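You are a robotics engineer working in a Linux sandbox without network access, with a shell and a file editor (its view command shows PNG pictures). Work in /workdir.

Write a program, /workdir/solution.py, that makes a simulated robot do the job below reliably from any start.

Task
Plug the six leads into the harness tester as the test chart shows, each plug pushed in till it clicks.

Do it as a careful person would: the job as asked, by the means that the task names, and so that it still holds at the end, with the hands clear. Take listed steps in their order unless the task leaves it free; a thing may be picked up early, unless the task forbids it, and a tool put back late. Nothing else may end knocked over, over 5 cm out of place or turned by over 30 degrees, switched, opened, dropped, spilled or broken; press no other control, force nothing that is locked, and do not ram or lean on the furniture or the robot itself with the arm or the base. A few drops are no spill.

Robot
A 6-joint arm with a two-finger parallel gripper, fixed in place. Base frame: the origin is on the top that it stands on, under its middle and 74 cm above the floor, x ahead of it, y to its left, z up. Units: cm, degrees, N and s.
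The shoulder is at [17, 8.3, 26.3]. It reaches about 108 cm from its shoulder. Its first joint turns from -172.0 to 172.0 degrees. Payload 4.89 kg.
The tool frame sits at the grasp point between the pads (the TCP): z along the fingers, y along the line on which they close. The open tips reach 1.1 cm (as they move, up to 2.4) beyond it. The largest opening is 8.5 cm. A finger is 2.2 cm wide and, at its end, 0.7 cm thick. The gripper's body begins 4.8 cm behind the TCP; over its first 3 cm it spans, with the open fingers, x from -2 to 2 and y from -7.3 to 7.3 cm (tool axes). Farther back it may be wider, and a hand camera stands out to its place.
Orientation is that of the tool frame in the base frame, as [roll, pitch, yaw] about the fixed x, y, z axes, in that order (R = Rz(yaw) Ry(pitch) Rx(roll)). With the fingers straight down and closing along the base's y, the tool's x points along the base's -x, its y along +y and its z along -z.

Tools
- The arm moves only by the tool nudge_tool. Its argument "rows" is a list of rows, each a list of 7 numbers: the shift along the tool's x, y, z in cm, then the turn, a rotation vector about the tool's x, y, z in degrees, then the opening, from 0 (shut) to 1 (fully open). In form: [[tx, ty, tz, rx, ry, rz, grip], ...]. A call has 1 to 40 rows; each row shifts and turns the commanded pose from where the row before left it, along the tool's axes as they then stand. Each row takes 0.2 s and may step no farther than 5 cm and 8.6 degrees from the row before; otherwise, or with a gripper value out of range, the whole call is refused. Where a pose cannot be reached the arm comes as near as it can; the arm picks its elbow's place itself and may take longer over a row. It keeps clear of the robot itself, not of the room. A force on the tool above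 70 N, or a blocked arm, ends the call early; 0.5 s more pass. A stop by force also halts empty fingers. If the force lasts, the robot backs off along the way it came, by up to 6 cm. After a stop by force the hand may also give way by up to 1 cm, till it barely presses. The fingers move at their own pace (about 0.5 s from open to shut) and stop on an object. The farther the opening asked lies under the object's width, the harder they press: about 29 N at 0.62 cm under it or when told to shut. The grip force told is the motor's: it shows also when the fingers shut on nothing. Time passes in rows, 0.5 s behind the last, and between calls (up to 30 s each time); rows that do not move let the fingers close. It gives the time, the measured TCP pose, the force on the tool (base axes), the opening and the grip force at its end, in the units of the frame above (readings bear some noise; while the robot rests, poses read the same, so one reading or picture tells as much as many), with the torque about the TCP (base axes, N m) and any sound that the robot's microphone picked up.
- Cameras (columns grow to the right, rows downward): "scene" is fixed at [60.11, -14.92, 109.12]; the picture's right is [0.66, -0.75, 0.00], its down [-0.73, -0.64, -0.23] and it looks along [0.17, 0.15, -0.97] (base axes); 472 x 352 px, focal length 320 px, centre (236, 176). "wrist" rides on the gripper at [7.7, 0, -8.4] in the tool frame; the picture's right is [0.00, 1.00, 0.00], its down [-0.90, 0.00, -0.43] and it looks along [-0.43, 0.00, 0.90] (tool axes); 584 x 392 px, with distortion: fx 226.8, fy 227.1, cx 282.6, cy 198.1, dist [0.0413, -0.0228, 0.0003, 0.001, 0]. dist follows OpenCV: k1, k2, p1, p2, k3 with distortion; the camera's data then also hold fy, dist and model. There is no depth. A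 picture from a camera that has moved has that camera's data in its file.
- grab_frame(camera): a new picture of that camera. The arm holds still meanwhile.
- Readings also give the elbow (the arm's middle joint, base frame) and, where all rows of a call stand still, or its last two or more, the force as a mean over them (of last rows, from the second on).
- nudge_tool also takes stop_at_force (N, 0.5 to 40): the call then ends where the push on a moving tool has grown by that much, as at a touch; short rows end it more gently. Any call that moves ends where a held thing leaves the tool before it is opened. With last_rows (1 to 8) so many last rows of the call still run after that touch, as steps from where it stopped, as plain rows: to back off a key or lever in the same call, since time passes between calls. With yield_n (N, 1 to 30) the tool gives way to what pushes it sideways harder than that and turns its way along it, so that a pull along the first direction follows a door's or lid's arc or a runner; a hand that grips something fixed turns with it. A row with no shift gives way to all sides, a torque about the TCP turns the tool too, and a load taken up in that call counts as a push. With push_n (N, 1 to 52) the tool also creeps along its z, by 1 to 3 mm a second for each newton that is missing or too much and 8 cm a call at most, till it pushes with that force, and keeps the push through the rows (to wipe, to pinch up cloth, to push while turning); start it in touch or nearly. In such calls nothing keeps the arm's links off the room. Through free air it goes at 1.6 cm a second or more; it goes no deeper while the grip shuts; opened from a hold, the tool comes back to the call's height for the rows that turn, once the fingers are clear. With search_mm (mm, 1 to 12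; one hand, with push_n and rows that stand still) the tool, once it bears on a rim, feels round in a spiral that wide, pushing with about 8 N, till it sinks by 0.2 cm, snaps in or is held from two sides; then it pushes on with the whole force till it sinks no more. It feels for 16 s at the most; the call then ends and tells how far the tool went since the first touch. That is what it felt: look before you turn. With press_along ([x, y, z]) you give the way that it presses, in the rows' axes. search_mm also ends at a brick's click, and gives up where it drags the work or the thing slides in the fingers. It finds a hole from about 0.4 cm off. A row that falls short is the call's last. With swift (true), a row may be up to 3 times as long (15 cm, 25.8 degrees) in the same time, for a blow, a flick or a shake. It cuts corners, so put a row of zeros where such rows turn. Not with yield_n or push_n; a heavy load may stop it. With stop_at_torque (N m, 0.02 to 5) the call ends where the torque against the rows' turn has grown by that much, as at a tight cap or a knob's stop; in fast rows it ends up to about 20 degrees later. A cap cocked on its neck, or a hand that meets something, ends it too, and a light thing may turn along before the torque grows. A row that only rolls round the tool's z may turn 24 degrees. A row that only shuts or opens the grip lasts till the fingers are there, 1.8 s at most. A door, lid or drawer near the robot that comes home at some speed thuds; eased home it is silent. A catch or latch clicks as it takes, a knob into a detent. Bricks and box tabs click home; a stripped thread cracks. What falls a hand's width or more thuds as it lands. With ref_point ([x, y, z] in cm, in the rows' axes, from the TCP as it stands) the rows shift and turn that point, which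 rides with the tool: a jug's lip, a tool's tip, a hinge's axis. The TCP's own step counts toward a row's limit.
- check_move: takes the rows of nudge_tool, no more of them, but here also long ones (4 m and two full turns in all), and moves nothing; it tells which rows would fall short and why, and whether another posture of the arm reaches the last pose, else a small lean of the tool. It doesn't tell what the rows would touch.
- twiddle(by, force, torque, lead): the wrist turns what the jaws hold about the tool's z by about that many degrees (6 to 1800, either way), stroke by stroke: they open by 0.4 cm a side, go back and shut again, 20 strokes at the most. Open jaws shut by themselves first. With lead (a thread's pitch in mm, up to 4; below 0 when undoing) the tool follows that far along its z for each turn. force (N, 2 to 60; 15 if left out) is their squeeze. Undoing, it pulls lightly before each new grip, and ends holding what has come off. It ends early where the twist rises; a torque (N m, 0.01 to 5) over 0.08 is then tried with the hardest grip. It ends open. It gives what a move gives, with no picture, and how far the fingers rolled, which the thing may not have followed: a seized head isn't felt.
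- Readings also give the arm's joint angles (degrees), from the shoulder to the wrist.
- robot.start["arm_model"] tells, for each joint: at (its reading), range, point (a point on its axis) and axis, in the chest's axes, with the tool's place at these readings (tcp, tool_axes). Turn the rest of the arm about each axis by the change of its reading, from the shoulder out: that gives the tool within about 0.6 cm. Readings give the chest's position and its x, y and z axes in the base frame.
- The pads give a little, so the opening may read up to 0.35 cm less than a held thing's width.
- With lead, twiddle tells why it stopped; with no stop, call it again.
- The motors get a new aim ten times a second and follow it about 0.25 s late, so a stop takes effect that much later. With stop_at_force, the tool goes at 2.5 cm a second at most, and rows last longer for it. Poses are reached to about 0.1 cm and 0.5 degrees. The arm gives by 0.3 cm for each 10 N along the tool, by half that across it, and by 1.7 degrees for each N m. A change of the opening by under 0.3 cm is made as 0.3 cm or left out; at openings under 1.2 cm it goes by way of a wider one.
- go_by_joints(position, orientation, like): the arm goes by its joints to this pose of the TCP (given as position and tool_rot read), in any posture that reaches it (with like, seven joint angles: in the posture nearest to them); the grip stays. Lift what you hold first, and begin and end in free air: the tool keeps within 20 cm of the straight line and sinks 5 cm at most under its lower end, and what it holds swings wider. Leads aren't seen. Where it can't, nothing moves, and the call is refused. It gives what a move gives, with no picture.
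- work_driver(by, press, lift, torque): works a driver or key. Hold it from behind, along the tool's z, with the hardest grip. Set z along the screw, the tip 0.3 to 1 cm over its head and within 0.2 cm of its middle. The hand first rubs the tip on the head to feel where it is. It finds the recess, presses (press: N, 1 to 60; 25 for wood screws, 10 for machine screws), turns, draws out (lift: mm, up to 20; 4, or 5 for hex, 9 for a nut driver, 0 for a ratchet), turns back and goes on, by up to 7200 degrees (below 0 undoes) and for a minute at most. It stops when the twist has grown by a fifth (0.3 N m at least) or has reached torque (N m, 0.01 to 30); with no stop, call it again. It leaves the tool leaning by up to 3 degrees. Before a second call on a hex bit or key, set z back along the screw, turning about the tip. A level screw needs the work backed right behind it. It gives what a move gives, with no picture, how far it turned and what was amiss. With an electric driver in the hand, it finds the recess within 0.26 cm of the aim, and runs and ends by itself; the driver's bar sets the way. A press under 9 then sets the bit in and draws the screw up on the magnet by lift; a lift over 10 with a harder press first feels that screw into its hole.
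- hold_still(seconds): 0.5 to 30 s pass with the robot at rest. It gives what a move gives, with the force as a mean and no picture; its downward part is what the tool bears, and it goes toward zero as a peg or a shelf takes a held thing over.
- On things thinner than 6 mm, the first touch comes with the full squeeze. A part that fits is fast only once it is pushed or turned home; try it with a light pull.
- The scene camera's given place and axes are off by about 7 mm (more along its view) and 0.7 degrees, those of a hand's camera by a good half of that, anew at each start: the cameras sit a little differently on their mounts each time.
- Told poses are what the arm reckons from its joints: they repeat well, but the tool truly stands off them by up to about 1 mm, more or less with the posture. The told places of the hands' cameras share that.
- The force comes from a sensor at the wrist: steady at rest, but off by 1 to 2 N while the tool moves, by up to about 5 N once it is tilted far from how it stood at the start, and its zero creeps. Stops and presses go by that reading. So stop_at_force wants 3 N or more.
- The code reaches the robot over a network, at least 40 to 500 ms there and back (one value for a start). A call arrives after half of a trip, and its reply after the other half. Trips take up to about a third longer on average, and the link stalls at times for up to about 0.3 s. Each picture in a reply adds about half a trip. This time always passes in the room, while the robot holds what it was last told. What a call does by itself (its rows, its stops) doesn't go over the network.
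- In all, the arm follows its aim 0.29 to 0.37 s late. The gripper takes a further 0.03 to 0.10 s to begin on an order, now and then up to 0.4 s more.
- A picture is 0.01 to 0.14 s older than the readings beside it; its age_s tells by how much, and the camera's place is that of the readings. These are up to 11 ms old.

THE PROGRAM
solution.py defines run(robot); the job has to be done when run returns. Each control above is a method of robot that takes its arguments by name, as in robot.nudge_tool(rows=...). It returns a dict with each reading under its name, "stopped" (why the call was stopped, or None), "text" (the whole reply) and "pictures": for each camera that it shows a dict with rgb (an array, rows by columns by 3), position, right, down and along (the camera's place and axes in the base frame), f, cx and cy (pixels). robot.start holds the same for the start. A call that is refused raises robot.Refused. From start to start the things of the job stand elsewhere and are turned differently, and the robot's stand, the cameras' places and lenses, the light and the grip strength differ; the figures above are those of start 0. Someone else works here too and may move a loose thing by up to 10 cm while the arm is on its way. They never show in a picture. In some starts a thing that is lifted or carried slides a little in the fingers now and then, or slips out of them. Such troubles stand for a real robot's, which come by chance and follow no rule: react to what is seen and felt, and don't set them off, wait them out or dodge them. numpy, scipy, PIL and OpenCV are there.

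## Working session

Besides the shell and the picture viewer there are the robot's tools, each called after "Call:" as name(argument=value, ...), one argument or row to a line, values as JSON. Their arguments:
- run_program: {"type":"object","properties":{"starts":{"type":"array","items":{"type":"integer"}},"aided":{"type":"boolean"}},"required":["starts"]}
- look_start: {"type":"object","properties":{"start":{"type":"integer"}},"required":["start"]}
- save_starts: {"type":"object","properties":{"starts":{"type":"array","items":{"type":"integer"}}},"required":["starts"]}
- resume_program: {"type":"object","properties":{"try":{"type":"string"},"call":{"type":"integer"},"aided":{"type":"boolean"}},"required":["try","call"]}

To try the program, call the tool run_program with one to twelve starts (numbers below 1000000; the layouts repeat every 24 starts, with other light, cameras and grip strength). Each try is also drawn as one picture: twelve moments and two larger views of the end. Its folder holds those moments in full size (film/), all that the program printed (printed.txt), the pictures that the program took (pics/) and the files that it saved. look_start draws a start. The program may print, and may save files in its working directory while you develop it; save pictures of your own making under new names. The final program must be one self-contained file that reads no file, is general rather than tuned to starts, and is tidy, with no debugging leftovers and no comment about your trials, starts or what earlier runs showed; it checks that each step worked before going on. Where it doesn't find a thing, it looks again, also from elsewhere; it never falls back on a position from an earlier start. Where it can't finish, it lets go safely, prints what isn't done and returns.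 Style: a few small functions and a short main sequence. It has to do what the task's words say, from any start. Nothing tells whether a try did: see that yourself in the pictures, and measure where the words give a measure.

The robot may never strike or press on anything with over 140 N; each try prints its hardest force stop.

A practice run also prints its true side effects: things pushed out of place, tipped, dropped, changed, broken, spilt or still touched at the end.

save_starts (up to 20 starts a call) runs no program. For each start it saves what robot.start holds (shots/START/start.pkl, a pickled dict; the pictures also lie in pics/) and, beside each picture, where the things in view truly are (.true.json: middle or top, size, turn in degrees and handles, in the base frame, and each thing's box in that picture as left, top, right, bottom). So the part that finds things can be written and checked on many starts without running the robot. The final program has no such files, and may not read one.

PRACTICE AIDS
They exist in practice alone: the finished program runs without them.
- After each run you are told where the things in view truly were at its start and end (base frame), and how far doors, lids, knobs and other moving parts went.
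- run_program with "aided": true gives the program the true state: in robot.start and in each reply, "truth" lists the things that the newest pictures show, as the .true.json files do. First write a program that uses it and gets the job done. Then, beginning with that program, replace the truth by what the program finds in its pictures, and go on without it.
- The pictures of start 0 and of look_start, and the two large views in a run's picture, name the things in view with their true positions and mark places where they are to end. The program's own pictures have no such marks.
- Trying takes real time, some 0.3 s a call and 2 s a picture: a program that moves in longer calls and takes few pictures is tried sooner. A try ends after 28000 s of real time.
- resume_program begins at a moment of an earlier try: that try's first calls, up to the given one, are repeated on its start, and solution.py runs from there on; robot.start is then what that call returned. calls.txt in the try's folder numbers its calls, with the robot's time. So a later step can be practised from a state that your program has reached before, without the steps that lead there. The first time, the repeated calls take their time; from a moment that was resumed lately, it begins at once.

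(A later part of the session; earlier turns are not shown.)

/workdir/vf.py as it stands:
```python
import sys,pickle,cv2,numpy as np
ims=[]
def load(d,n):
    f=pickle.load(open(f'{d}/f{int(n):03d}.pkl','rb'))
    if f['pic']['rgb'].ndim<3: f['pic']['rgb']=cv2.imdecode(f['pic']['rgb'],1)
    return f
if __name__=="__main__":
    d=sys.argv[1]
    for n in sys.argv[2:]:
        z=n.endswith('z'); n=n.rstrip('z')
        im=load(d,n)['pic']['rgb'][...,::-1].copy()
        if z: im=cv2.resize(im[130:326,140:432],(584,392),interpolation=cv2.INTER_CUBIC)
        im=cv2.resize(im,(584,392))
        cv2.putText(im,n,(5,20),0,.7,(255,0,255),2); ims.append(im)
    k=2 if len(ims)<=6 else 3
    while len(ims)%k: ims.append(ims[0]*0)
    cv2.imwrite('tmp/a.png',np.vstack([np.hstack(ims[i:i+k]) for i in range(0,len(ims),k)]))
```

```bash
cd /workdir && sed -n 1,300p p5_handle.py
```

```text
# ---------------------------------------------------------------- gripping

@dataclass
class Grasp:
    """A pose of the hand, its opening and the plug that it takes. A run-up along the plug clears what lies on it."""
    place: np.ndarray
    angles: np.ndarray
    opening: float
    plug: Plug
    run_up: float = 0.0
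    cost: float = 0.0
    is_direct: bool = True

    @property
    def pose(self):
        return self.place, self.angles

    def way_in(self):
        entry = self.place + self.run_up * turn("z", self.plug.angles[0])[:, 1]
        along = hand_axes(self.angles)[:, 2]
        return [(entry + height * along / along[2], self.angles) for height in (APPROACH, 4.0, 0.0)] + [self.pose]

    def carrying(self, nose, angles=(0, 0, 0)):
        """The hand's pose that has the plug's nose at this place, and the plug at these angles."""
        change = turn("ZYX", angles) @ self.plug.axes.T
        heading = self.angles[0] + wrap(angles[0] - self.plug.angles[0])
        return (nose + change @ (self.place - self.plug.points(NOSE_TIP)),
                hand_angles(change @ hand_axes(self.angles), heading))

    def carried(self, place, angles):
        """The plug, when the hand is at this pose."""
        change = hand_axes(angles) @ hand_axes(self.angles).T
        return Plug(self.plug.colour, place + change @ (self.plug.place - self.place),
                    Rotation.from_matrix(change @ self.plug.axes).as_euler("ZYX", degrees=True))

    def flipped(self, half_turn):
        """The same grasp with the fingers swapped and the camera behind."""
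        return replace(self, angles=self.angles * [1, -1, -1] + [half_turn, 0, 0], cost=self.cost + 0.3)

    def finger_clutter(self, sights, inner, place):
        """How much lies at the tips, beside the fingers (from some way off the middle) and between them, at a place."""
        axes, sides = hand_axes(self.angles).T, (inner, self.opening / 2 + 0.85)
        outside = [both_sides(lattice(((-1.3, 1.3), sides, depths), (9, 4, 5))) for depths in ((1.2, TIP - 0.1), (-2.4, 0.6))]
        between = lattice(((-1.2, 1.2), (-0.36 * self.opening, 0.36 * self.opening), (-2.4, 1.0)), (8, 9, 9))
        return np.array([*(clutter(sights, place + points @ axes) for points in outside),
                         other_leads(sights, place + between @ axes, self.plug.colour)])


def plug_grasp(plug, tilt, skew=0, front=0.85, lift=0.2, run_up=0.0):
    """Fingers on both sides of a plug, their front edge so far before its middle and their tips so high."""
    plug = replace(plug, angles=plug.angles + [skew, 0, 0])
    axes = hand_axes((0, 0, tilt))
    tips = corners(((-PAD_HALF, PAD_HALF), (0,), (TIP,))) @ axes.T
    place = [0, front - tips[:, 1].max(), lift - LYING_Z - tips[:, 2].min()]
    return Grasp(plug.points(place), hand_angles(plug.axes @ axes, plug.angles[0]), 2.75 + 0.04 * abs(skew), plug, run_up)


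def seat_angles(arm, grasp, socket, roll=0):
    """The angles of a held plug at which the arm reaches a socket: square, or at the end of its reach a little askew."""
    deep = socket_place(socket) + [0, 0.6, 0]
    leans = (np.array([side * askew, side * askew / 10 + roll, 0]) for askew in np.arange(0, 6.5, 0.1) for side in (-1, 1))
    return next((angles for angles in leans if arm.in_reach(*grasp.carrying(deep, angles), margin=0.15)), None)


def tilt_costs(arm, plug, socket):
    """The tilts of the hand that get a plug into a socket, each with a cost that is nothing for the squarest."""
    leans = {tilt: seat_angles(arm, plug_grasp(plug, tilt), socket) for tilt in TILTS}
    askew = {tilt: abs(lean[0]) for tilt, lean in leans.items() if lean is not None}
    if not askew:
        raise Trouble(f"{socket} is out of reach")
    best = min(askew, key=askew.get)
    return {tilt: 0.004 * abs(tilt - best) + 0.4 * (askew[tilt] - askew[best]) for tilt in askew}


def ways_to_socket(bench, grasp, socket):
    """Paths that lift a plug and bring it before its socket; a first plug spreads its lead along the bench's front."""
    mouth, lean = socket_place(socket), seat_angles(bench.arm, grasp, socket)
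    nose = grasp.plug.points(NOSE_TIP)
    lanes = (-14, -10, -5) if len(bench.open_sockets(grasp.plug.colour)) == 2 else (-7, -4)
    if bench.loops_around(grasp.plug.place):
        lanes = sorted({max(lane, min(nose[1], -3.5)) for lane in lanes})
    lifted = raised(grasp.pose, CARRY_Z - grasp.plug.place[2])
    clear = lifted[0] - [0, max(nose[1] + 3.0, 0), 0], lifted[1]
    for lane in lanes if lean is not None else ():
        for inward in (1, 4):
            way = [lifted, clear, grasp.carrying(np.array([mouth[0] - inward * np.sign(mouth[0]), lane, CARRY_Z]), lean),
                   grasp.carrying(mouth + [0.12 * lean[0], -3.2, 1.2], lean)]
            if bench.is_open_way([grasp.pose] + way, 2.0, ignore_seated=True):
                yield way
                break


def plan_grasp(bench, plug, sights, socket):
    """The best grasp of a loose plug, or None. One that does not reach the socket serves to lay the plug elsewhere."""
    options, costs = [], tilt_costs(bench.arm, plug, socket)
    for tilt, skew, (front, lift), run_up in itertools.product(TILTS, (0, -14, 14), HOLDS, (0, -2.3, 2, 4, 6)):
        if run_up and (skew or front < 0.5):
            continue
        grasp = replace(plug_grasp(plug, tilt, skew, front, lift, run_up), is_direct=tilt in costs)
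        inner = 1.25 + 0.02 * abs(skew)
        grasp.cost = (costs.get(tilt, 0.7) + 0.018 * abs(skew) + 0.1 * (0.85 - front) + 0.15 * (lift - 0.2)
                      + grasp.finger_clutter(sights, inner, grasp.way_in()[2][0]) @ [3, 5, 25] + 0.3 * bench.times_tried(grasp))
        if run_up:
            grasp.cost += 0.15 + 0.03 * max(run_up, 0) + grasp.finger_clutter(sights, inner, grasp.place) @ [0.4, 1.5, 0]
        options += [grasp, grasp.flipped(180), grasp.flipped(-180)] if grasp.angles[2] < 25 else [grasp]
    return next((grasp for grasp in sorted(options, key=lambda grasp: grasp.cost)
                 if bench.can_take(grasp) and (not grasp.is_direct or any(ways_to_socket(bench, grasp, socket)))), None)


def take(bench, grasp, opening=0.0):
    """Come down on a grasp and shut the fingers; gives the width of what they hold."""
    arm = bench.arm
    over, near, entry, _ = grasp.way_in()
    bench.entries.append(entry)
    bench.travel(over, grasp.opening)
    arm.move(near)
    if not arm.move(entry, step=0.5, force=6):
        if arm.pose()[0][2] > entry[0][2] + 0.4:
            raise Trouble("the fingers came down on something")
        arm.shift(0.12 * UP)
    if grasp.run_up and not arm.shift(grasp.place - entry[0], step=0.4, force=5):
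        raise Trouble("the fingers ran into something")
    return arm.grip(opening)


def let_go(bench, opening=2.8):
    """Open the fingers a little and draw them out, up and away from the tester."""
    arm = bench.arm
    if arm.opening <= 1:
        arm.grip(opening if arm.reply["grip_width"] < 2.3 else arm.reply["grip_width"] + 0.8)
    place, angles = arm.pose()
    if place[2] < SAFE_Z:
        along = hand_axes(angles)[:, 2]
        out = place + 2.5 * along / along[2], angles
        ways = [out, raised(out, max(SAFE_Z + 1 - out[0][2], 1))], [raised((place, angles), SAFE_Z + 1 - place[2])]
        arm.move(*ways[not arm.in_reach(*ways[0][-1])], step=1.0, force=15)


# ---------------------------------------------------------------- moving a plug to a better spot

def hides(colour, plug):
    """How much a lead, once it hangs between its sockets, is in the way of a loose plug."""
    left, right = (socket_place(name)[0] for name in CHART[colour])
    x = np.linspace(left, right, 41)
    y = -4 - 0.43 * np.sqrt(CABLE_LENGTH ** 2 - (right - left) ** 2) * (1 - abs(np.linspace(-1, 1, 41)) ** 1.5)
    near = np.clip(1.6 - np.hypot(x - plug.place[0], y - plug.place[1]).min() / 3.5, 0, 1)
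    inside = left < plug.place[0] < right and plug.place[1] > np.interp(plug.place[0], x, y)
    beneath = np.clip([2 - abs(plug.place[0] - x[[0, -1]]).min() / 2.7, 2.25 + plug.place[1] / 4], 0, 1).prod()
    return max(near, 0.5 * inside, 3 * beneath)


def free_spots(bench, plug, sights, socket):
    """Poses to which a plug can be swung on its cable, with room to be gripped there; the best come first."""
    anchors = [socket_place(name) + [0, -4, 0] for name in CHART[plug.colour] if name in bench.seated]
    room = lattice(((-2.8, 2.8), (-4.5, 2.5), (-0.5, 1.7)), (12, 15, 2))
    spots = []
    for across, along in itertools.product(np.arange(-15.0, 16.0, 2.5), np.arange(-20.0, 11.0, 2.5)):
        place = (plug.place + turn("z", plug.angles[0]) @ [across, along, 0]) * [1, 1, 0] + LYING_Z * UP
        spot = Plug(plug.colour, place, np.array([wrap(plug.angles[0] - np.degrees(np.arctan(across / 14))), 0, 0]))
        slack = all(np.linalg.norm(place - anchor) < CABLE_LENGTH - 4 for anchor in anchors)
        if slack and -27 < place[1] < -7 and abs(place[0]) < 38 and np.hypot(across, along) > 3:
            points = spot.points(room)
            unseen = 1 - np.max([sight.shows("shown", points) for sight in sights], axis=0).mean()
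            spots.append((6 * clutter(sights, points, plug.colour) + 0.7 * unseen + 0.015 * np.hypot(across, along)
                          + 0.004 * abs(spot.angles[0]) + 0.012 * abs(place[1] + 19) + bench.chance.uniform(0, 0.1)
                          + 0.8 * max(hides(colour, spot) for colour in CHART if colour != plug.colour), spot))
    tilts = tilt_costs(bench.arm, plug, socket)
    return ((cost, spot) for cost, spot in sorted(spots, key=lambda option: option[0])
            if bench.can_take(plug_grasp(spot, min(tilts, key=tilts.get))))


def cable_grasps(bench, plug, sights):
    """Pinches on a plug's cable; those close behind the plug, on this cable alone and with room come first."""
    flat = Plug(plug.colour, plug.place * [1, 1, 0] + LYING_Z * UP, plug.angles * [1, 0, 0])
    pieces = [(0.025 * abs(step - 1.5), point, heading)
              for step, (point, heading, seen) in enumerate(trace_cable(sights, plug, 18)) if seen > 0.6]
    pieces += [(0.3 + 0.025 * np.linalg.norm(point - plug.place), point, heading)
               for point, heading in cable_pieces(sights, plug.colour) if 3.5 < np.linalg.norm(point - plug.place) < 20]
    options = []
    for cost, point, heading in pieces:
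        around = lattice(((-0.6, 0.6), (-1.5, 1.5), (0, 0.3)), (5, 11, 2)) @ turn("z", heading).T
        cost += 2 * clutter(sights, point + around, plug.colour)
        for side, skew, tilt in itertools.product((0, 180), (0, -25, 25), (5, 25, 45)):
            angles = np.array([wrap(heading + side + skew), 0.0, tilt])
            axes = hand_axes(angles)
            lowest = point + turn("z", angles[0]) @ [0, -PAD_HALF * (1 - tilt / 60), max(0.06 - point[2], -1.3)]
            grasp = Grasp(lowest - TIP * axes[:, 2] + PAD_HALF * axes[:, 0], angles, 1.6 + 0.03 * abs(skew), flat)
            if bench.is_free(*grasp.pose, grasp.opening):
                grasp.cost = (cost + 0.003 * tilt + 0.005 * abs(skew) + 0.0005 * abs(angles[0]) + 0.3 * bench.times_tried(grasp)
                              + grasp.finger_clutter(sights, 0.5 + 0.02 * abs(skew), grasp.place) @ [4, 8, 15]
                              + bench.chance.uniform(0, 0.1))
                options.append(grasp)
    return (grasp for grasp in sorted(options, key=lambda grasp: grasp.cost) if bench.can_take(grasp))


def swept_clutter(grasp, path, sights):
    """How much lies in the way of the fingertips and of the plug, as the shut hand follows a path."""
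    plug_points = lattice(((-0.9, 0.9), (-2.5, 2.2), (-0.2, 1.0)), (3, 6, 2))
    tip_points = lattice(((-1.1, 1.1), (-0.55 * grasp.opening, 0.55 * grasp.opening), (0, TIP)), (3, 3, 3))
    total = 0.0
    for start, end in zip([grasp.pose] + path, path):
        length = np.linalg.norm(end[0] - start[0])
        poses = [np.split(pose, 2) for pose in np.linspace(np.concatenate(start), np.concatenate(end), int(length) + 2)[1:]]
        points = np.vstack([np.vstack([grasp.carried(*pose).points(plug_points), pose[0] + tip_points @ hand_axes(pose[1]).T])
                            for pose in poses])
        total += length * clutter(sights, points, grasp.plug.colour)
    return total


def pull_paths(bench, grasp, plug, spot):
    """Paths, with their costs, that bring a plug to a spot: a near pinch lifts or steers it, a far one only draws it."""
    rod, move = (grasp.place - plug.place) * [1, 1, 0], (spot.place - plug.place) * [1, 1, 0]
    drawn = move @ rod / np.linalg.norm(rod)
    if np.linalg.norm(rod) < 8:
        end = grasp.carrying(spot.points(NOSE_TIP), spot.angles)
        costs = {0.7: 0.1 * max(-drawn, 0), 4.0: 2.0 * bench.strains(plug.place, spot.place)}
    else:
        end = grasp.place + move, grasp.angles
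        costs = {0.7: 0.1 * (np.linalg.norm(move) - drawn) + 0.05 * max(8 - drawn, 0)}
    for lift, cost in costs.items() if end[0][1] > BENCH_FRONT + 1 else ():
        yield cost + bench.strains(grasp.place, end[0]), [raised(grasp.pose, lift), raised(end, lift), raised(end, 0.3)]


def plan_pull(bench, plug, sights, socket):
    """A pinch on a plug's cable, the path that brings the plug to a free spot, and that spot; or None."""
    spots = list(itertools.islice(free_spots(bench, plug, sights, socket), 40))
    options = [(grasp.cost + spot_cost + path_cost + 0.6 * swept_clutter(grasp, path[:2], sights), grasp, path, spot)
               for grasp in itertools.islice(cable_grasps(bench, plug, sights), 6) for spot_cost, spot in spots
               for path_cost, path in pull_paths(bench, grasp, plug, spot)]
    for cost, grasp, path, spot in sorted(options, key=lambda option: option[0]):
        if bench.is_open_way(path, grasp.opening):
            log("pull", plug.colour, round(cost, 2), round(grasp.cost, 2), grasp.place.round(1), grasp.angles.round(), "lift", round(path[0][0][2] - grasp.place[2], 1), "to", spot.place.round(1), spot.angles.round())
            return grasp, path, spot
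    return None


def pull_free(bench, plug, sights, socket):
    """Move an awkward plug by its cable to where it can be gripped; says whether a way was found."""
    plan = plan_pull(bench, plug, sights + bench.look_behind(plug), socket)
    if plan is None:
        return False
    grasp, path, spot = plan
    width = take(bench, grasp)
    log("pinch", width)
    if not 0.12 < width < 0.55:
        raise Trouble(f"the {plug.colour} cable was not pinched alone")
    if not bench.arm.move(*path, step=0.4, force=4):
        log("pull stopped", feel(bench.arm))
        back = (grasp.place - bench.arm.pose()[0]) * [1, 1, 0]
        bench.arm.shift(back * 3 / max(np.linalg.norm(back), 3), step=0.4, force=4)
        bench.arm.shift((path[-1][0] - bench.arm.pose()[0]) * UP, step=0.4, force=4)
    let_go(bench, 1.6)
    bench.last_seen[plug.colour] = spot.place
    return True


def pace(bench, place):
    """The step and the force limit for carrying a plug to or from a place: gentler among finished leads."""
    return {"step": 0.2, "force": 4.5} if bench.loops_around(place) else {"step": 0.5, "force": 6}


def lay_down(bench, grasp, spots, roll=0):
    """Lay a held plug on the first of these spots that the hand gets to."""
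    arm = bench.arm
    place, angles = arm.pose()
    if grasp.carried(place, angles).points(NOSE_TIP)[1] > -2.5 and place[2] > SOCKET_Z:
        arm.shift([0, -3, 0], step=0.5, force=25)
    for spot in spots:
        start, end = arm.pose(), grasp.carrying(spot.points(NOSE_TIP) + (0.2 + abs(roll) / 30) * UP, spot.angles + [0, roll, 0])
        path = [raised(start, max(CARRY_Z - grasp.carried(*start).place[2], 0)), raised(end, CARRY_Z - spot.place[2]), end]
        if arm.reply["grip_width"] > 1 and bench.is_open_way([start] + path, 2.0, ignore_seated=True):
            log("lay down", spot.place.round(1), spot.angles.round(), roll)
            if arm.move(*path[:2], **pace(bench, spot.place)):
                arm.move(end, step=0.5, force=5)
                bench.last_seen[spot.colour] = spot.place
                return
    if arm.reply["grip_width"] > 1 and grasp.carried(*arm.pose()).place[1] < -7:
        arm.shift((grasp.place - arm.pose()[0]) * UP, step=0.5, force=4)


# ---------------------------------------------------------------- plugging in

def check_hold(bench, grasp):
    """Look at a held plug; where its nose shows from the front, correct the grasp by how far it has slid and turned."""
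    arm, colour = bench.arm, grasp.plug.colour
    if not 1.45 < arm.reply["grip_width"] < 2.5:
        raise Trouble(f"the {colour} plug is not between the fingers")
    view, plug = arm.look(), grasp.carried(*arm.pose())
    window = np.zeros(view.picture["rgb"].shape[:2], np.uint8)
    for box in (((-0.85, 0.85), (-2.6, 1.6), (0.6, 0.8)), ((-1.6, 1.6), (1.5, 3.4), (0.6, 0.8))):
        cv2.fillConvexPoly(window, cv2.convexHull(view.pixels(plug.points(corners(box))).round().astype(np.int32)), 1)
    sight = Sight(view, arm.white, window == 0)
    if is_straddled(sight, plug):
        raise Trouble(f"another lead is between the fingers with the {colour} plug")
    if (view.place - plug.place) @ plug.axes[:, 1] < -5 or sight.shows("shown", plug.points(NOSE)).max() < 0.5:
        return grasp
    fitted = fit_plug([sight], plug)
    slid, turned = (fitted.place - plug.place) @ plug.axes[:, 1], wrap(fitted.angles[0] - plug.angles[0])
    log("hold", arm.reply["grip_width"], "slid", round(slid, 2), "turned", round(turned, 1), round(fitted.match, 2), round(plug.angles[0]), truth_near(bench, plug))
    if fitted.match < 0.3 or abs(slid) > 1.0 or abs(turned) > 15:
```

```bash
cd /workdir && sed -n 300,560p p5_handle.py; cat dev.py main_a.py; cat sn.sh ms.sh lg.sh
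```

```text
    if fitted.match < 0.3 or abs(slid) > 1.0 or abs(turned) > 15:
        raise Trouble(f"the {colour} plug is not in its place between the fingers")
    place = grasp.plug.points([-0.45 * np.radians(turned), slid, 0])
    return replace(grasp, plug=Plug(colour, place, grasp.plug.angles + [turned, 0, 0]))


def press(bench, grasp, socket, lean):
    """Push a held plug at its socket, and rock it where it sticks; says whether it clicked, and how deep it went."""
    arm = bench.arm
    for pitch in (0, 6, -6):
        heard, nose = len(arm.sounds), grasp.carried(*arm.pose()).points(NOSE_TIP)
        angles = lean + [0, 0, pitch]
        arm.move(grasp.carrying(nose, angles), grasp.carrying(nose * [1, 0, 1] + [0, 2.3, 0], angles),
                 step=0.15, force=22 + abs(lean[0]))
        depth = grasp.carried(*arm.pose()).points(NOSE_TIP)[1]
        log("push", socket, (0, 0, pitch), (grasp.carried(*arm.pose()).points(NOSE_TIP) - socket_place(socket)).round(2), arm.reply["grip_width"], arm.sounds[heard:], bool(arm.reply["stopped"]), lean.round(1))
        if arm.sounds[heard:][-1:] == ["snap"]:
            return True, depth
        if arm.reply["grip_width"] < 1.5 or depth > 1.2:
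            raise Trouble(f"the plug gave way in the fingers at {socket}")
        if depth < 0.25 or not arm.reply["stopped"] or abs(lean[0]) > 2:
            break
    return False, depth


def is_wedged(arm):
    """Whether the held plug resists a small move to the side."""
    start = arm.pose()
    free = arm.shift([-0.6 * np.sign(start[0][0]), 0, 0], step=0.1, force=6)
    arm.move(start, step=0.2, force=20)
    return not free


def push_home(bench, grasp, socket):
    """Get a held plug into its socket, aiming about the best place so far till it enters; says whether it clicked."""
    arm, aim, deepest = bench.arm, socket_place(socket) + [0, -0.7, -0.05], 0.25
    for x, z, roll in AIMS:
        lean = seat_angles(arm, grasp, socket, roll)
        if lean is None:
            continue
        nose = grasp.carried(*arm.pose()).points(NOSE_TIP)
        out = [grasp.carrying(nose * [1, 0, 1] + [0, -0.7, 0], lean)] if nose[1] > -0.7 else []
        arm.move(*out, grasp.carrying(aim + [x, 0, z], lean), step=0.5, force=25 if out else 10)
        clicked, depth = press(bench, grasp, socket, lean)
        if clicked or depth > 0.3 and is_wedged(arm):
            return clicked
        if depth > deepest:
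            aim, deepest = aim + [x, 0, z], depth
    raise Trouble(f"the plug did not enter {socket}")


def slide_out(bench, grasp, sights):
    """Slide a held plug low over the bench till no other lead lies on it and it can be lifted; gives the grasp there."""
    beside = lattice(((-1.35, 1.35), (-4.0, 2.6), (0.4, 2.8)), (2, 34, 3))
    options = []
    for across, along in itertools.product((0, -2.5, 2.5), (0, -2, 2, -3.5, 3.5, -5, 5)):
        pose = grasp.place + turn("z", grasp.plug.angles[0]) @ [across, along, 0.4], grasp.angles
        plug = grasp.carried(*pose)
        is_clear = plug.points(NOSE)[:, 1].max() < -0.7 and bench.is_free(*pose, 2.0)
        if across == along == 0 or is_clear and along * grasp.run_up >= 0 and not bench.strains(grasp.place, pose[0]):
            options.append((7 * clutter(sights, plug.points(beside), plug.colour) + 0.5 * swept_clutter(grasp, [pose], sights)
                            + 0.03 * abs(along) + 0.06 * abs(across) + 0.3 * bool(grasp.run_up and not along)
                            + (not is_clear), across, along, pose))
    log("out", [(round(float(o[0]), 2), *o[1:3]) for o in (options[0], min(options))])
    pose = min(options)[-1]
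    bench.arm.move(pose, **pace(bench, pose[0]))
    place, angles = raised(pose, -0.4)
    return replace(grasp, place=place, plug=grasp.carried(place, angles))


def carry(bench, grasp, socket):
    """Bring a held plug before its socket; where its lead catches, take another way."""
    for way in ways_to_socket(bench, grasp, socket):
        if bench.arm.move(*way, **pace(bench, grasp.plug.place)):
            return
        log("caught", feel(bench.arm))
        if bench.arm.reply["grip_width"] < 1.5:
            raise Trouble(f"the {grasp.plug.colour} plug slipped from the fingers")
    raise Trouble(f"the {grasp.plug.colour} plug did not get to {socket}")


def regrip(bench, grasp, plug):
    """Open the fingers and shut them anew on a plug that lies so; gives that grasp, or None where there is no room."""
    place, angles = grasp.carrying(plug.points(NOSE_TIP), plug.angles)
    if not bench.is_free(place, angles, grasp.opening):
        return None
    bench.arm.grip(grasp.opening)
    bench.arm.move((place, angles), force=6)
    bench.arm.grip(0.0)
    log("regrip", plug.angles.round(), bench.arm.reply["grip_width"])
    return replace(grasp, place=place, angles=angles, plug=plug)


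def pick_up(bench, planned):
    """Take a plug, and again where it stands on an edge or has moved in the fingers; gives the grasp as it came out."""
    grasp, width = planned, take(bench, planned)
    log("grasp", grasp.angles.round(1), grasp.opening, "run-up", grasp.run_up, round(grasp.cost, 2), width, grasp.is_direct)
    for roll in (14, -14, 28, -28) if 2.09 < width < 2.55 else ():
        if abs(bench.arm.reply["grip_width"] - PLUG_WIDTH) > 0.1:
            rolled = replace(planned.plug, place=planned.plug.place + abs(roll) / 50 * UP, angles=planned.plug.angles + [0, roll, 0])
            grasp = regrip(bench, planned, rolled) or grasp
    held = check_hold(bench, grasp)
    if np.linalg.norm(held.plug.place - grasp.plug.place) > 0.28 or abs(held.plug.angles - grasp.plug.angles)[0] > 1.8:
        grasp = regrip(bench, grasp, held.plug)
        return check_hold(bench, grasp) if grasp else held
    return held


def set_aside(bench, grasp, sights, socket):
    """Lay a held plug on a free spot; one that lay on its side is rolled on the way."""
    spots = (spot for _, spot in free_spots(bench, grasp.plug, sights, socket))
    spots = sorted(itertools.islice(spots, 30), key=lambda spot: bench.strains(grasp.plug.place, spot.place))
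    roll = bench.chance.choice((-30, 30)) if bench.arm.reply["grip_width"] < 1.78 else 0
    lay_down(bench, grasp, [*spots[:2], grasp.plug], roll)
    let_go(bench)


def insert(bench, grasp, sights, socket):
    """Take a plug, carry it to its socket and push it home. One held amiss is set aside, and one that fails put back."""
    grasp = slide_out(bench, pick_up(bench, grasp), sights)
    if not grasp.is_direct or not -0.12 < bench.arm.reply["grip_width"] - PLUG_WIDTH < 0.2:
        return set_aside(bench, grasp, sights, socket)
    try:
        carry(bench, grasp, socket)
        grasp = check_hold(bench, grasp)
        clicked = push_home(bench, grasp, socket)
    except Trouble as trouble:
        log("failed", trouble)
        lay_down(bench, grasp, [grasp.plug])
        raise
    let_go(bench)
    if not clicked:
        return reseat(bench, socket)
    bench.seated.add(socket)
    if abs(grasp.carried(*bench.arm.pose()).angles[0]) > 2:
        tamp(bench, socket)


# ---------------------------------------------------------------- plugs that stick in their sockets

def grasp_in_socket(bench, socket, gap, from_behind=False):
    """A grasp on a plug that stands so far out of its socket: on its sides, or behind its shoulders."""
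    for roll, tilt in itertools.product((0, -3.5, 3.5, -7, 7, -9, 9), (32, 42, 22)):
        plug = Plug(COLOUR_OF[socket], socket_place(socket) + [0, SEATED_Y - gap, 0], np.array([0.0, roll, 0.0]))
        behind = {"front": BODY[0, 1], "lift": LYING_Z - 2 * PAD_HALF * np.sin(np.radians(tilt))}
        grasp = plug_grasp(plug, tilt, **behind if from_behind else {})
        if bench.can_take(grasp, ignore_seated=True) and bench.arm.in_reach(grasp.place + [0, 1.5, 0], grasp.angles):
            return grasp
    raise Trouble(f"the plug in {socket} is out of reach")


def tamp(bench, socket):
    """Push the plug in a socket on from behind, a fingertip on each side of its cable; says whether it clicked."""
    arm, heard = bench.arm, len(bench.arm.sounds)
    take(bench, grasp_in_socket(bench, socket, 1.1, from_behind=True), opening=1.0)
    arm.shift([0, 2.5, 0], step=0.15, force=24)
    log("tamp", socket, arm.sounds[heard:], feel(arm)[:22])
    arm.shift([0, -0.9, 0], step=0.5, force=24)
    let_go(bench)
    return "snap" in arm.sounds[heard:]


def reseat(bench, socket):
    """Push home a plug that sticks short of its seat; one that stays stuck is drawn out for a new try."""
    clicked = socket in bench.seated
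    bench.seated.discard(socket)
    for _ in range(3):
        clicked |= tamp(bench, socket)
        gap = bench.look_at_sockets([socket]).get(socket)
        if gap is None:
            return
        if clicked and gap < FLUSH:
            return bench.seated.add(socket)
    grasp = grasp_in_socket(bench, socket, gap)
    if abs(take(bench, grasp) - PLUG_WIDTH) < 0.25:
        lay_down(bench, grasp, [Plug(grasp.plug.colour, np.array([0.8 * grasp.place[0], -12, LYING_Z]), np.zeros(3))])
    raise Trouble(f"the plug did not click into {socket}")


def check_sockets(bench, names):
    """Look at some sockets, and push home the plugs that stick in them short of the click; says whether all was well."""
    gaps = bench.look_at_sockets(names)
    doubtful = [name for name in names if name not in bench.seated or gaps.get(name, np.inf) > FLUSH]
    bench.seated -= set(doubtful) - set(gaps)
    for name in [name for name in doubtful if name in gaps]:
        try:
            reseat(bench, name)
        except Trouble as trouble:
            log("TROUBLE", trouble)
            let_go(bench)
    return not doubtful


# ---------------------------------------------------------------- what to do next

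def pair_ends(plugs, sockets):
    """Loose plugs with their sockets, the left one with A. First comes the one that spreads the lead more."""
    if len(sockets) == 1 or len(plugs) == 1:
        return [(plugs[0], min(sockets, key=lambda name: abs(socket_place(name)[0] - plugs[0].place[0])))]
    right = sum(plug.axes[:, 0] for plug in plugs) + [0.3, 0, 0]
    left, right = sorted(plugs, key=lambda plug: plug.place @ right)
    spreads = [np.linalg.norm(socket_place(name) - other.place) for name, other in zip(sockets, (right, left))]
    ends = [(left, sockets[0]), (right, sockets[1])][::1 if spreads[0] > spreads[1] else -1]
    return ends if min(spreads) > 9 else ends[:1]


def fetch_unseen(bench, colour):
    """Draw out by its cable a plug that shows nowhere on the bench, as if it lay beneath its socket."""
    socket = bench.chance.choice(bench.open_sockets(colour))
    plug = Plug(colour, np.array([socket_place(socket)[0], -3.0, LYING_Z]), np.zeros(3))
    if not pull_free(bench, plug, [bench.look_from(plug.place + [side, -4, 22]) for side in (-6, 6)], socket):
        raise Trouble(f"no loose {colour} plug was found")


def plug_in(bench, colour, tries=8):
    """Get one more plug of a lead into its socket, freeing it first where it is awkward; says whether it went."""
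    open_before, pulls, misses = bench.open_sockets(colour), 0, 0
    for attempt in range(tries):
        try:
            plugs = bench.find(colour)
            if not plugs:
                fetch_unseen(bench, colour)
                continue
            ends = pair_ends(plugs, bench.open_sockets(colour))
            plug, socket = ends[attempt // 4 % len(ends)]
            plug, sights = bench.inspect(plug)
            grasp = plan_grasp(bench, plug, sights, socket)
            log("plug", colour, socket, plug.place.round(2), plug.angles.round(1), round(plug.match, 2), grasp and round(grasp.cost, 2), truth_near(bench, plug))
            awkward = grasp is None or grasp.cost > 0.9 + 0.4 * pulls or misses > 2 * pulls + 1
            pulls += awkward
            if not (awkward and pull_free(bench, plug, sights, socket)) and grasp:
                insert(bench, grasp, sights, socket)
        except Trouble as trouble:
            log("TROUBLE", trouble)
            misses += 1
            let_go(bench)
            bench.go_home()
            check_sockets(bench, bench.open_sockets(colour))
        if "pop" in bench.arm.sounds:
            check_sockets(bench, COLOUR_OF)
            bench.arm.sounds.clear()
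        if bench.seated.intersection(open_before):
            return True
    return False


def next_lead(bench, colours):
    """The first lead of the order that takes begun and upper ones first and hangs the fewest over loose plugs."""
    found, sights = bench.survey(colours)
    above = {colour: set().union(*(lying_on(sights, plug) for plug in plugs)) for colour, plugs in found.items()}
    cost = {(early, late): 1.2 * (late in above[early]) + sum(hides(early, plug) for plug in found[late])
            + 0.4 * (len(bench.open_sockets(late)) == 1) for early in found for late in found}
    log({colour: ([(*p.place[:2].round().astype(int).tolist(), round(p.angles[0])) for p in plugs], *above[colour]) for colour, plugs in found.items()})
    return min(itertools.permutations(found), key=lambda order: sum(cost[pair] for pair in itertools.combinations(order, 2)))[0]
# ---------------------------------------------------------------- dev only
import pickle, time, traceback
np.set_printoptions(suppress=True, linewidth=200)
CAP = 2000
LOG = open('log.txt', 'w')
class Proxy:
    def __init__(s, robot):
        s._r = robot; s.start = robot.start; s.Refused = robot.Refused; s.n = 0; s.truth = None; s.arm = None; s.calls = 0; s.bench = None
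        global PROXY; PROXY = s
    def __getattr__(s, name):
        f = getattr(s._r, name)
        def call(**k):
            r = f(**k); s.calls += 1
            if r.get('clock', 0) > CAP: log('CAPPED', sorted(set(COLOUR_OF) - s.bench.seated)); raise RuntimeError('cap')
            if name == 'grab_frame':
                s.n += 1; s.truth = r.get('truth'); a = s.arm; pic = dict(r['pictures'][k['camera']])
                pic['rgb'] = cv2.imencode('.png', pic['rgb'])[1]
                pickle.dump(dict(pic=pic, truth=s.truth, tester=a.tester, mount=a.mount, white=a.white, seated={n: COLOUR_OF[n] for n in s.bench.seated} if s.bench else {},
                                 reply={x: a.reply[x] for x in ('position', 'tool_rot', 'grip_width', 'clock', 'joint angles')}, call=s.calls), open(f'f{s.n:03d}.pkl', 'wb'))
            elif r.get('stopped') and 'as much as was asked' not in r['stopped']: log('  stopped:', r['stopped'][:150])
            if 'heard' in r['text'] and 'heard: snap\n' not in r['text'] + '\n': log('  ', [l for l in r['text'].split('\n') if 'heard' in l])
            return r
        return call
_init = Arm.__init__
def _init2(self, robot):
    robot = Proxy(robot); _init(self, robot); robot.arm = self
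Arm.__init__ = _init2
_binit = Bench.__init__
def _binit2(self, arm):
    _binit(self, arm); arm.robot.bench = self
    pickle.dump((arm.tester, arm.mount, arm.white, arm.hand), open('calib.pkl', 'wb'))
Bench.__init__ = _binit2
T0 = time.time()
def log(*a):
    LOG.write(f"[c{PROXY.calls} f{PROXY.n} t{PROXY.arm.reply['clock']:.0f} w{time.time()-T0:.0f}] " + ' '.join(map(str, a)) + '\n'); LOG.flush()
def truth_near(bench, plug):
    t = bench.arm.tester; out = []
    for x in PROXY.truth or []:
        if x['name'] == plug.colour + ' plug':
            p = turn('z', -t[2]) @ (np.array(x['centre']) - [t[0], t[1], 0])
            out.append((np.linalg.norm(p - plug.place), f"TRUE d{(p - plug.place).round(2)} yaw {wrap(x['yaw'] - t[2]):.0f} tilt {x['tilt']} z {x.get('foot_top_z')}"))
    return min(out)[1] if out else ''


def resume(robot, rundir, start, seated=None, opening=FULL_OPEN):
    s = pickle.load(open(f'/workdir/shots/{start % 24}/start.pkl', 'rb'))
    for k in ('arm_model', 'chest position'): robot.start.setdefault(k, s[k])
    arm = Arm(robot)
    arm.tester, arm.mount, arm.white, arm.hand = pickle.load(open(f'/workdir/runs/{rundir}/calib.pkl', 'rb'))
    arm.opening = opening
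    bench = Bench(arm); bench.seated = set(seated or ())
    return arm, bench
def feel(arm):
    back = turn('z', -arm.tester[2]); r = arm.reply
    heard = [l for l in r['text'].split('\n') if 'heard' in l or 'sound' in l]
    return f"p{arm.pose()[0].round(2)} a{arm.pose()[1].round(1)} F{(back @ r['wrist_force']).round(1)} T{(back @ r['torque']).round(2)} w{r['grip_width']} {heard}"
# ---------------------------------------------------------------- the job

def plug_all(bench):
    """Plug in one lead after the other; a lead that will not go in is left for the next round."""
    stuck = set()
    for _ in range(2 * len(CHART)):
        colours = [colour for colour in CHART if bench.open_sockets(colour) and colour not in stuck]
        if not colours:
            break
        colour = next_lead(bench, colours)
        log("LEAD", colour)
        if not all(plug_in(bench, colour) for _ in range(2) if bench.open_sockets(colour)):
            stuck.add(colour)


def withdraw(bench):
    """Let go and bring the hand clear of the work."""
    with contextlib.suppress(Trouble):
        let_go(bench)
    with contextlib.suppress(Trouble):
        bench.go_home()
        bench.arm.shift(10 * UP)


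def run(robot):
    arm = Arm(robot)
    try:
        calibrate(arm)
    except Trouble as trouble:
        print(f"Not done: no lead is plugged in, since {trouble}.")
        return
    bench = Bench(arm)
    for _ in range(ROUNDS):
        try:
            plug_all(bench)
            if check_sockets(bench, COLOUR_OF):
                break
        except Trouble as trouble:
            print(f"Trouble: {trouble}.")
            withdraw(bench)
    withdraw(bench)
    left = [f"{colour} in {name}" for name, colour in COLOUR_OF.items() if name not in bench.seated]
    log("SEATED", len(bench.seated), left)
    print(f"Not done: {', '.join(left)}." if left else "All twelve plugs have clicked in and sit as the chart shows.")
#!/bin/bash
# short unusual log
W=${W:-112} ./sm.sh "$@" | sed 's/ T\[.*//; s/\[c[0-9]* f\([0-9]*\) t[0-9]*\]/f\1/; s/TROUBLE the /!/; s/TROUBLE /!/; s/ is between the fingers.*/ between/; s/ plug is not in its place.*/ misplaced/; s/ plug is not between.*/ missed/; s/\.\([] ]\)/\1/g' | grep -v 'tamp B6 \[\] p' | grep -v ' pinch 0.[23]'
#!/bin/bash
# insertions that needed more than one push: plug, grasp, holds
for r in "$@"; do W=200 ./lg.sh $r 1 | python -c "
import sys,re
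blk=[];n=0
def flush():
    if n>=int('${N:-3}'):
        print('$r',n,'pushes');[print('   ',re.sub(r' t\d+\]',']',b)[:130]) for b in blk]
for l in sys.stdin:
    l=l.rstrip()
    if re.search(r'\] plug ',l): flush(); blk=[l]; n=0
    elif re.search(r'\] (grasp|hold|regrip) ',l): blk.append(l)
    elif ' push ' in l: n+=1
flush()"; done
#!/bin/bash
# compact log: lg.sh RUNDIR
sed 's/ w[0-9]*\]/]/; s/ \+/ /g; s/\[ /[/g; s/ \]/]/g; s/TRUE d/T/; s/tilt /t/; s/yaw /y/; s/np.float64//g' /workdir/runs/$1/log.txt | awk '!/ socket [AB].* 0\.[789][0-9]* / || S' S=$2 | cut -c1-${W:-150}
```

```bash
cd /workdir && ls runs | grep 033; W=170 ./lg.sh 033_start32 1 | sed -n 1,75p
```

```text
033_start25
033_start26
033_start29
033_start30
033_start32
033_start34
033_start36
033_start38
033_start39
033_start41
033_start42
033_start47
[c39 f18 t67] {'red': ([(6, -7, 3), (12, -6, 4)],), 'blue': ([(-39, 3, 18)],), 'yellow': ([(29, -17, 11), (35, -16, 11)],), 'white': ([(-14, -16, 21), (-20, -18, 21)], 'o
[c39 f18 t67] LEAD red
[c45 f21 t79] plug red A1 [6.09 -6.9 0.8] [4.1 0. 0.] 0.84 0.26 T[-0.03 0.02 -0.] y4 t90 z [0.0, 1.6]
[c49 f21 t88] grasp [4.1 0. 32.] 2.75 run-up 0 0.26 1.91 True
[c50 f22 t88] hold 1.91 slid 0.01 turned 1.0 0.8 4 T[-0.06 0.08 -0.01] y5 t91 z [0.0, 1.7]
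[c50 f22 t88] out [(0.01, 0, 0), (0.01, 0, 0)]
[c55 f23 t113] hold 1.91 slid 0.05 turned -0.4 0.83 0 T[-0.07 0.14 0.01] y-0 t91 z [5.1, 6.8]
[c57 f23 t120] push A1 (0, 0, 0) [-0.09 0.83 -0.09] 1.91 ['snap'] True [-0. 0. 0.]
[c65 f26 t131] plug red B2 [8.56 -8.59 0.8] [-58. 0. 0.] 0.84 0.94 T[-0.09 0.15 -0.] y-58 t90 z [0.0, 1.6]
[c69 f28 t137] pull red 1.75 0.52 [0.7 -13.5 2.5] [-54. 0. 5.] lift 0.7 to [-1.5 -20.8 0.8] [-78. 0. 0.]
[c73 f28 t149] pinch 0.35
[c83 f31 t173] plug red B2 [-2.43 -19.53 0.8] [-52.2 0. 0.] 0.81 0.99 T[-0.15 0.08 -0.] y-52 t90 z [0.0, 1.6]
[c87 f31 t186] TROUBLE the fingers ran into something
[c93 f33 t197] socket B2 None T[-10.64 -18.52 -3.85] y-57 t90 z [0.0, 1.6]
[c99 f36 t205] plug red B2 [-2.85 -19.99 0.8] [-57.2 0. 0.] 0.81 0.94 T[-0.09 0.05 -0.] y-57 t90 z [0.0, 1.6]
[c103 f36 t219] TROUBLE the fingers ran into something
[c109 f38 t230] socket B2 None T[-11.13 -19.01 -3.85] y-63 t90 z [0.0, 1.6]
[c115 f41 t238] plug red B2 [-3.36 -20.47 0.8] [-62.2 0. 0.] 0.82 0.95 T[-0.08 0.04 -0.] y-63 t90 z [0.0, 1.6]
[c119 f41 t251] TROUBLE the fingers ran into something
[c125 f43 t263] socket B2 None T[-11.7 -19.44 -3.85] y-67 t90 z [0.0, 1.6]
[c131 f46 t270] plug red B2 [-3.9 -20.96 0.8] [-66.6 0. 0.] 0.83 0.95 T[-0.1 0.1 -0.] y-67 t90 z [0.0, 1.6]
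[c135 f46 t283] TROUBLE the fingers ran into something
[c141 f48 t295] socket B2 None T[-12.27 -19.86 -3.85] y-70 t90 z [0.0, 1.6]
[c147 f51 t302] plug red B2 [-4.5 -21.45 0.8] [-69.6 0. 0.] 0.8 1.0 T[-0.07 0.17 -0.] y-70 t90 z [0.0, 1.6]
[c151 f53 t309] pull red 1.66 0.71 [-22.6 -25.3 2.7] [61. 0. 25.] lift 0.7 to [-25.9 -21.4 0.8] [-41. 0. 0.]
[c155 f53 t328] pinch 0.35
[c156 f53 t335] pull stopped p[-32.76 -25.13 3.41] a[61.3 0.2 25.] F[-1.1 3.2 0.1] T[-0.1 -0.3 -0.11] w0.35 []
[c166 f56 t352] plug red B2 [-12.64 -23.91 0.8] [-64.5 0. 0.] 0.82 0.87 T[-0.14 0.1 -0.] y-64 t90 z [0.0, 1.6]
[c170 f56 t365] TROUBLE the fingers ran into something
[c176 f58 t376] socket B2 None T[-20.55 -22.75 -3.85] y-71 t90 z [0.0, 1.6]
[c182 f61 t384] plug red B2 [-12.81 -24.26 0.8] [-70.4 0. 0.] 0.82 0.89 T[-0.04 0.1 -0.] y-71 t90 z [0.0, 1.6]
[c186 f61 t398] TROUBLE the fingers ran into something
[c192 f63 t409] socket B2 None T[-21.54 -23.45 -3.85] y-77 t91 z [0.0, 1.6]
[c198 f66 t418] {'blue': ([(-39, 3, 18)], 'red'), 'yellow': ([(35, -16, 10), (29, -17, 10)],), 'white': ([(-20, -18, -54), (-20, -20, -39)], 'red'), 'orange': ([(-2, -6, 
[c198 f66 t418] LEAD orange
[c204 f69 t429] plug orange B6 [-2.18 -6.43 0.8] [-33.5 0. 0.] 0.85 0.31 T[-0.1 -0. -0.] y-34 t90 z [0.0, 1.6]
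[c208 f69 t440] grasp [-33.5 0. 47.] 2.75 run-up 0 0.31 1.88 True
[c209 f70 t440] hold 1.88 slid 0.08 turned 0.4 0.83 -33 T[0.07 0.01 0.03] y-33 t90 z [0.0, 1.6]
[c209 f70 t440] out [(0.01, 0, 0), (0.01, 0, 0)]
[c214 f71 t464] hold 1.91 slid -0.09 turned -0.8 0.85 0 T[0.02 -0.07 0.03] y-1 t90 z [5.1, 6.7]
[c216 f71 t471] push B6 (0, 0, 0) [-0.09 0.89 -0.09] 1.91 ['snap'] True [-0. 0. 0.]
[c224 f74 t483] plug orange A5 [1.7 -11.08 0.8] [57. 0. 0.] 0.85 0.17 T[-0.1 0.04 -0.] y57 t90 z [0.0, 1.6]
[c228 f74 t494] grasp [57. 0. 22.] 2.75 run-up 0 0.17 1.88 True
[c229 f75 t494] hold 1.88 slid 0.0 turned -0.5 0.83 57 T[-0.06 0.07 0.01] y57 t90 z [0.0, 1.6]
[c229 f75 t494] out [(0.18, 0, 0), (0.09, 0, -2)]
[c233 f76 t508] hold 1.91 slid -0.05 turned 1.0 0.82 0 T[-0.04 0.02 0.03] y1 t90 z [5.1, 6.7]
[c235 f76 t515] push A5 (0, 0, 0) [-0.11 0.77 -0.02] 1.91 ['snap'] True [-0. 0. 0.]
[c243 f79 t527] {'blue': ([(-39, 3, 18)], 'red'), 'yellow': ([(35, -16, 10), (29, -17, 11)],), 'white': ([(-20, -18, -54), (-20, -20, -42)], 'red'), 'black': ([],)}
[c243 f79 t527] LEAD blue
[c249 f82 t540] plug blue B1 [-33.29 5.08 0.8] [17.1 0. 0.] 0.89 None T[-0.08 -0.01 -0.] y17 t90 z [0.0, 1.6]
[c253 f84 t547] pull blue 0.78 0.29 [-30.9 -1.9 2.5] [21. 0. 45.] lift 4.0 to [-32. -7.6 0.8] [27. 0. 0.]
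[c257 f84 t566] pinch 0.32
[c267 f87 t591] plug blue B1 [-30.51 -5.55 0.8] [8.1 0. 0.] 0.86 0.03 T[-0.05 0.01 -0.] y8 t90 z [0.0, 1.6]
[c271 f87 t600] grasp [8.1 0. 22.] 2.75 run-up 0 0.03 1.91 True
[c272 f88 t600] hold 1.91 slid -0.11 turned -0.6 0.82 8 T[-0.01 0. -0.01] y7 t90 z [0.0, 1.6]
[c272 f88 t600] out [(0.01, 0, 0), (0.01, 0, 0)]
[c277 f89 t626] hold 1.91 slid 0.03 turned 0.4 0.87 0 T[-0.04 0.1 -0.05] y-0 t89 z [4.9, 6.6]
[c279 f89 t633] push B1 (0, 0, 0) [-0.08 0.79 -0.04] 1.91 ['snap'] True [-0. 0. 0.]
[c287 f92 t645] plug blue A2 [-28.04 -10.29 1.21] [68.6 -0. -9.3] 0.91 0.08 T[-0.13 0.08 -0.11] y69 t79 z [-0.2, 2.4]
[c291 f92 t658] grasp [68.6 0. 0.7] 2.75 run-up 0 0.08 1.97 True
[c292 f93 t658] hold 1.97 slid 0.01 turned -0.8 0.81 69 T[-0.09 0.05 -0.1] y69 t80 z [-0.2, 2.4]
[c292 f93 t658] out [(0.45, 0, 0), (0.12, 0, 2)]
[c296 f94 t671] hold 1.97 slid -0.03 turned 0.5 0.77 0 T[0.04 0.07 -0.03] y-0 t89 z [4.8, 6.7]
[c298 f94 t678] push A2 (0, 0, 0) [-0.12 0.02 0.07] 1.97 [] True [-0. 0. 0.]
[c300 f94 t683] push A2 (0, 0, 0) [0.07 -0.11 -0.42] 1.97 [] True [-0. 0. 0.]
[c302 f94 t688] push A2 (0, 0, 0) [-0.1 0.08 -0.01] 1.91 [] True [-0. 0. 0.]
[c304 f94 t693] push A2 (0, 0, 0) [0.08 -0.08 -0.1] 1.91 [] True [-0. 0. 0.]
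[c306 f94 t698] push A2 (0, 0, 0) [-0.08 0.25 0.1] 1.91 [] True [-0. 0. 0.]
[c308 f94 t703] push A2 (0, 0, 0) [-0.07 0.13 0.15] 1.91 [] True [-0. -4. 0.]
[c310 f94 t708] push A2 (0, 0, 0) [0.06 -0.07 -0.19] 1.91 [] True [-0. 4. 0.]
[c312 f94 t713] push A2 (0, 0, 0) [0.02 -0.1 -0.6] 1.91 [] True [-0. 0. 0.]
[c314 f94 t718] push A2 (0, 0, 0) [0.05 -0.07 0.5] 1.91 [] True [-0. 0. 0.]
[c316 f94 t723] push A2 (0, 0, 0) [-0.04 -0.05 -0.08] 1.91 [] True [-0. -8. 0.]
[c318 f94 t728] push A2 (0, 0, 0) [0.01 -0.03 -0.11] 1.91 [] True [-0. 8. 0.]
[c318 f94 t728] failed the plug did not enter A2
```

```bash
cd /workdir && cat vg.py tmp/mont.py tmp/t1.py; for s in 39 41 47 32 25 30 34 38 36 42 26 29; do tail -n 1 runs/033_start$s/log.txt; done
```

```text
import sys,cv2,numpy as np
from vf import load
ims=[]
for a in sys.argv[1:]:
    r,ns=a.split(':')
    for n in ns.split(','):
        z=n.endswith('z'); im=load('runs/'+r,n.rstrip('z'))['pic']['rgb'][...,::-1].copy()
        if z: im=cv2.resize(im[130:326,140:432],(584,392),interpolation=cv2.INTER_CUBIC)
        im=cv2.resize(im,(584,392))[:330]; cv2.putText(im,r+':'+n,(5,20),0,.6,(255,0,255),2); ims.append(im)
k=2 if len(ims)<=4 else 3
while len(ims)%k: ims.append(ims[0]*0)
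cv2.imwrite('tmp/a.png',np.vstack([np.hstack(ims[i:i+k]) for i in range(0,len(ims),k)]))
import sys,cv2,numpy as np
sys.path.insert(0,'/workdir')
from vf import load
ims=[]
for a in sys.argv[1:]:
    r,n=a.split(':'); r=r.replace('/','_start')
    im=load('/workdir/runs/'+r,n)['pic']['rgb'][...,::-1][170:330,215:345].copy(); im=cv2.resize(im,None,fx=1.8,fy=1.8,interpolation=cv2.INTER_CUBIC)
    cv2.putText(im,a,(3,16),0,.55,(255,0,255),2); ims.append(im)
while len(ims)%7: ims.append(ims[0]*0)
cv2.imwrite('/workdir/tmp/a.png',np.vstack([np.hstack(ims[i:i+7]) for i in range(0,len(ims),7)]))
import sys,pickle
sys.path.insert(0,'/workdir')
exec(''.join(open(f'/workdir/{p}.py').read() for p in 'p1_base p2_tester p3_see p4_bench p5_handle'.split()))
from vf import load
np.set_printoptions(suppress=True,linewidth=200)
log=lambda *a: print(*a)
truth_near=lambda *a:''
class R: pass
def setup(run,start):
    r=R(); r.start=pickle.load(open(f'/workdir/shots/{start%24}/start.pkl','rb'))
    arm=Arm(r); arm.tester,arm.mount,arm.white,arm.hand=pickle.load(open(f'/workdir/runs/{run}/calib.pkl','rb'))
    return arm,Bench(arm)
def sight(bench,run,n):
    f=load('/workdir/runs/'+run,n); a=bench.arm; bench.seated=set(f['seated'])
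    return Sight(View.of(f['pic'],a.tester,a.mount),a.white,a.hand,bench.seated)
[c712 f218 t1546 w1256] SEATED 12 []
[c775 f209 t1659 w1268] SEATED 12 []
[c563 f161 t1388 w1183] SEATED 12 []
[c857 f247 t2000 w1530] CAPPED ['A6', 'B2', 'B3']
[c604 f184 t1245 w988] SEATED 12 []
[c338 f93 t814 w686] SEATED 12 []
[c873 f284 t1799 w1603] SEATED 12 []
[c312 f92 t793 w644] SEATED 12 []
[c487 f153 t1058 w883] SEATED 12 []
[c429 f123 t949 w772] SEATED 12 []
[c383 f113 t850 w782] SEATED 12 []
[c500 f141 t1060 w879] SEATED 12 []
```

```bash
cd /workdir && python vg.py 033_start32:30,31,35,36,55,56
```

```text
(no output)
```

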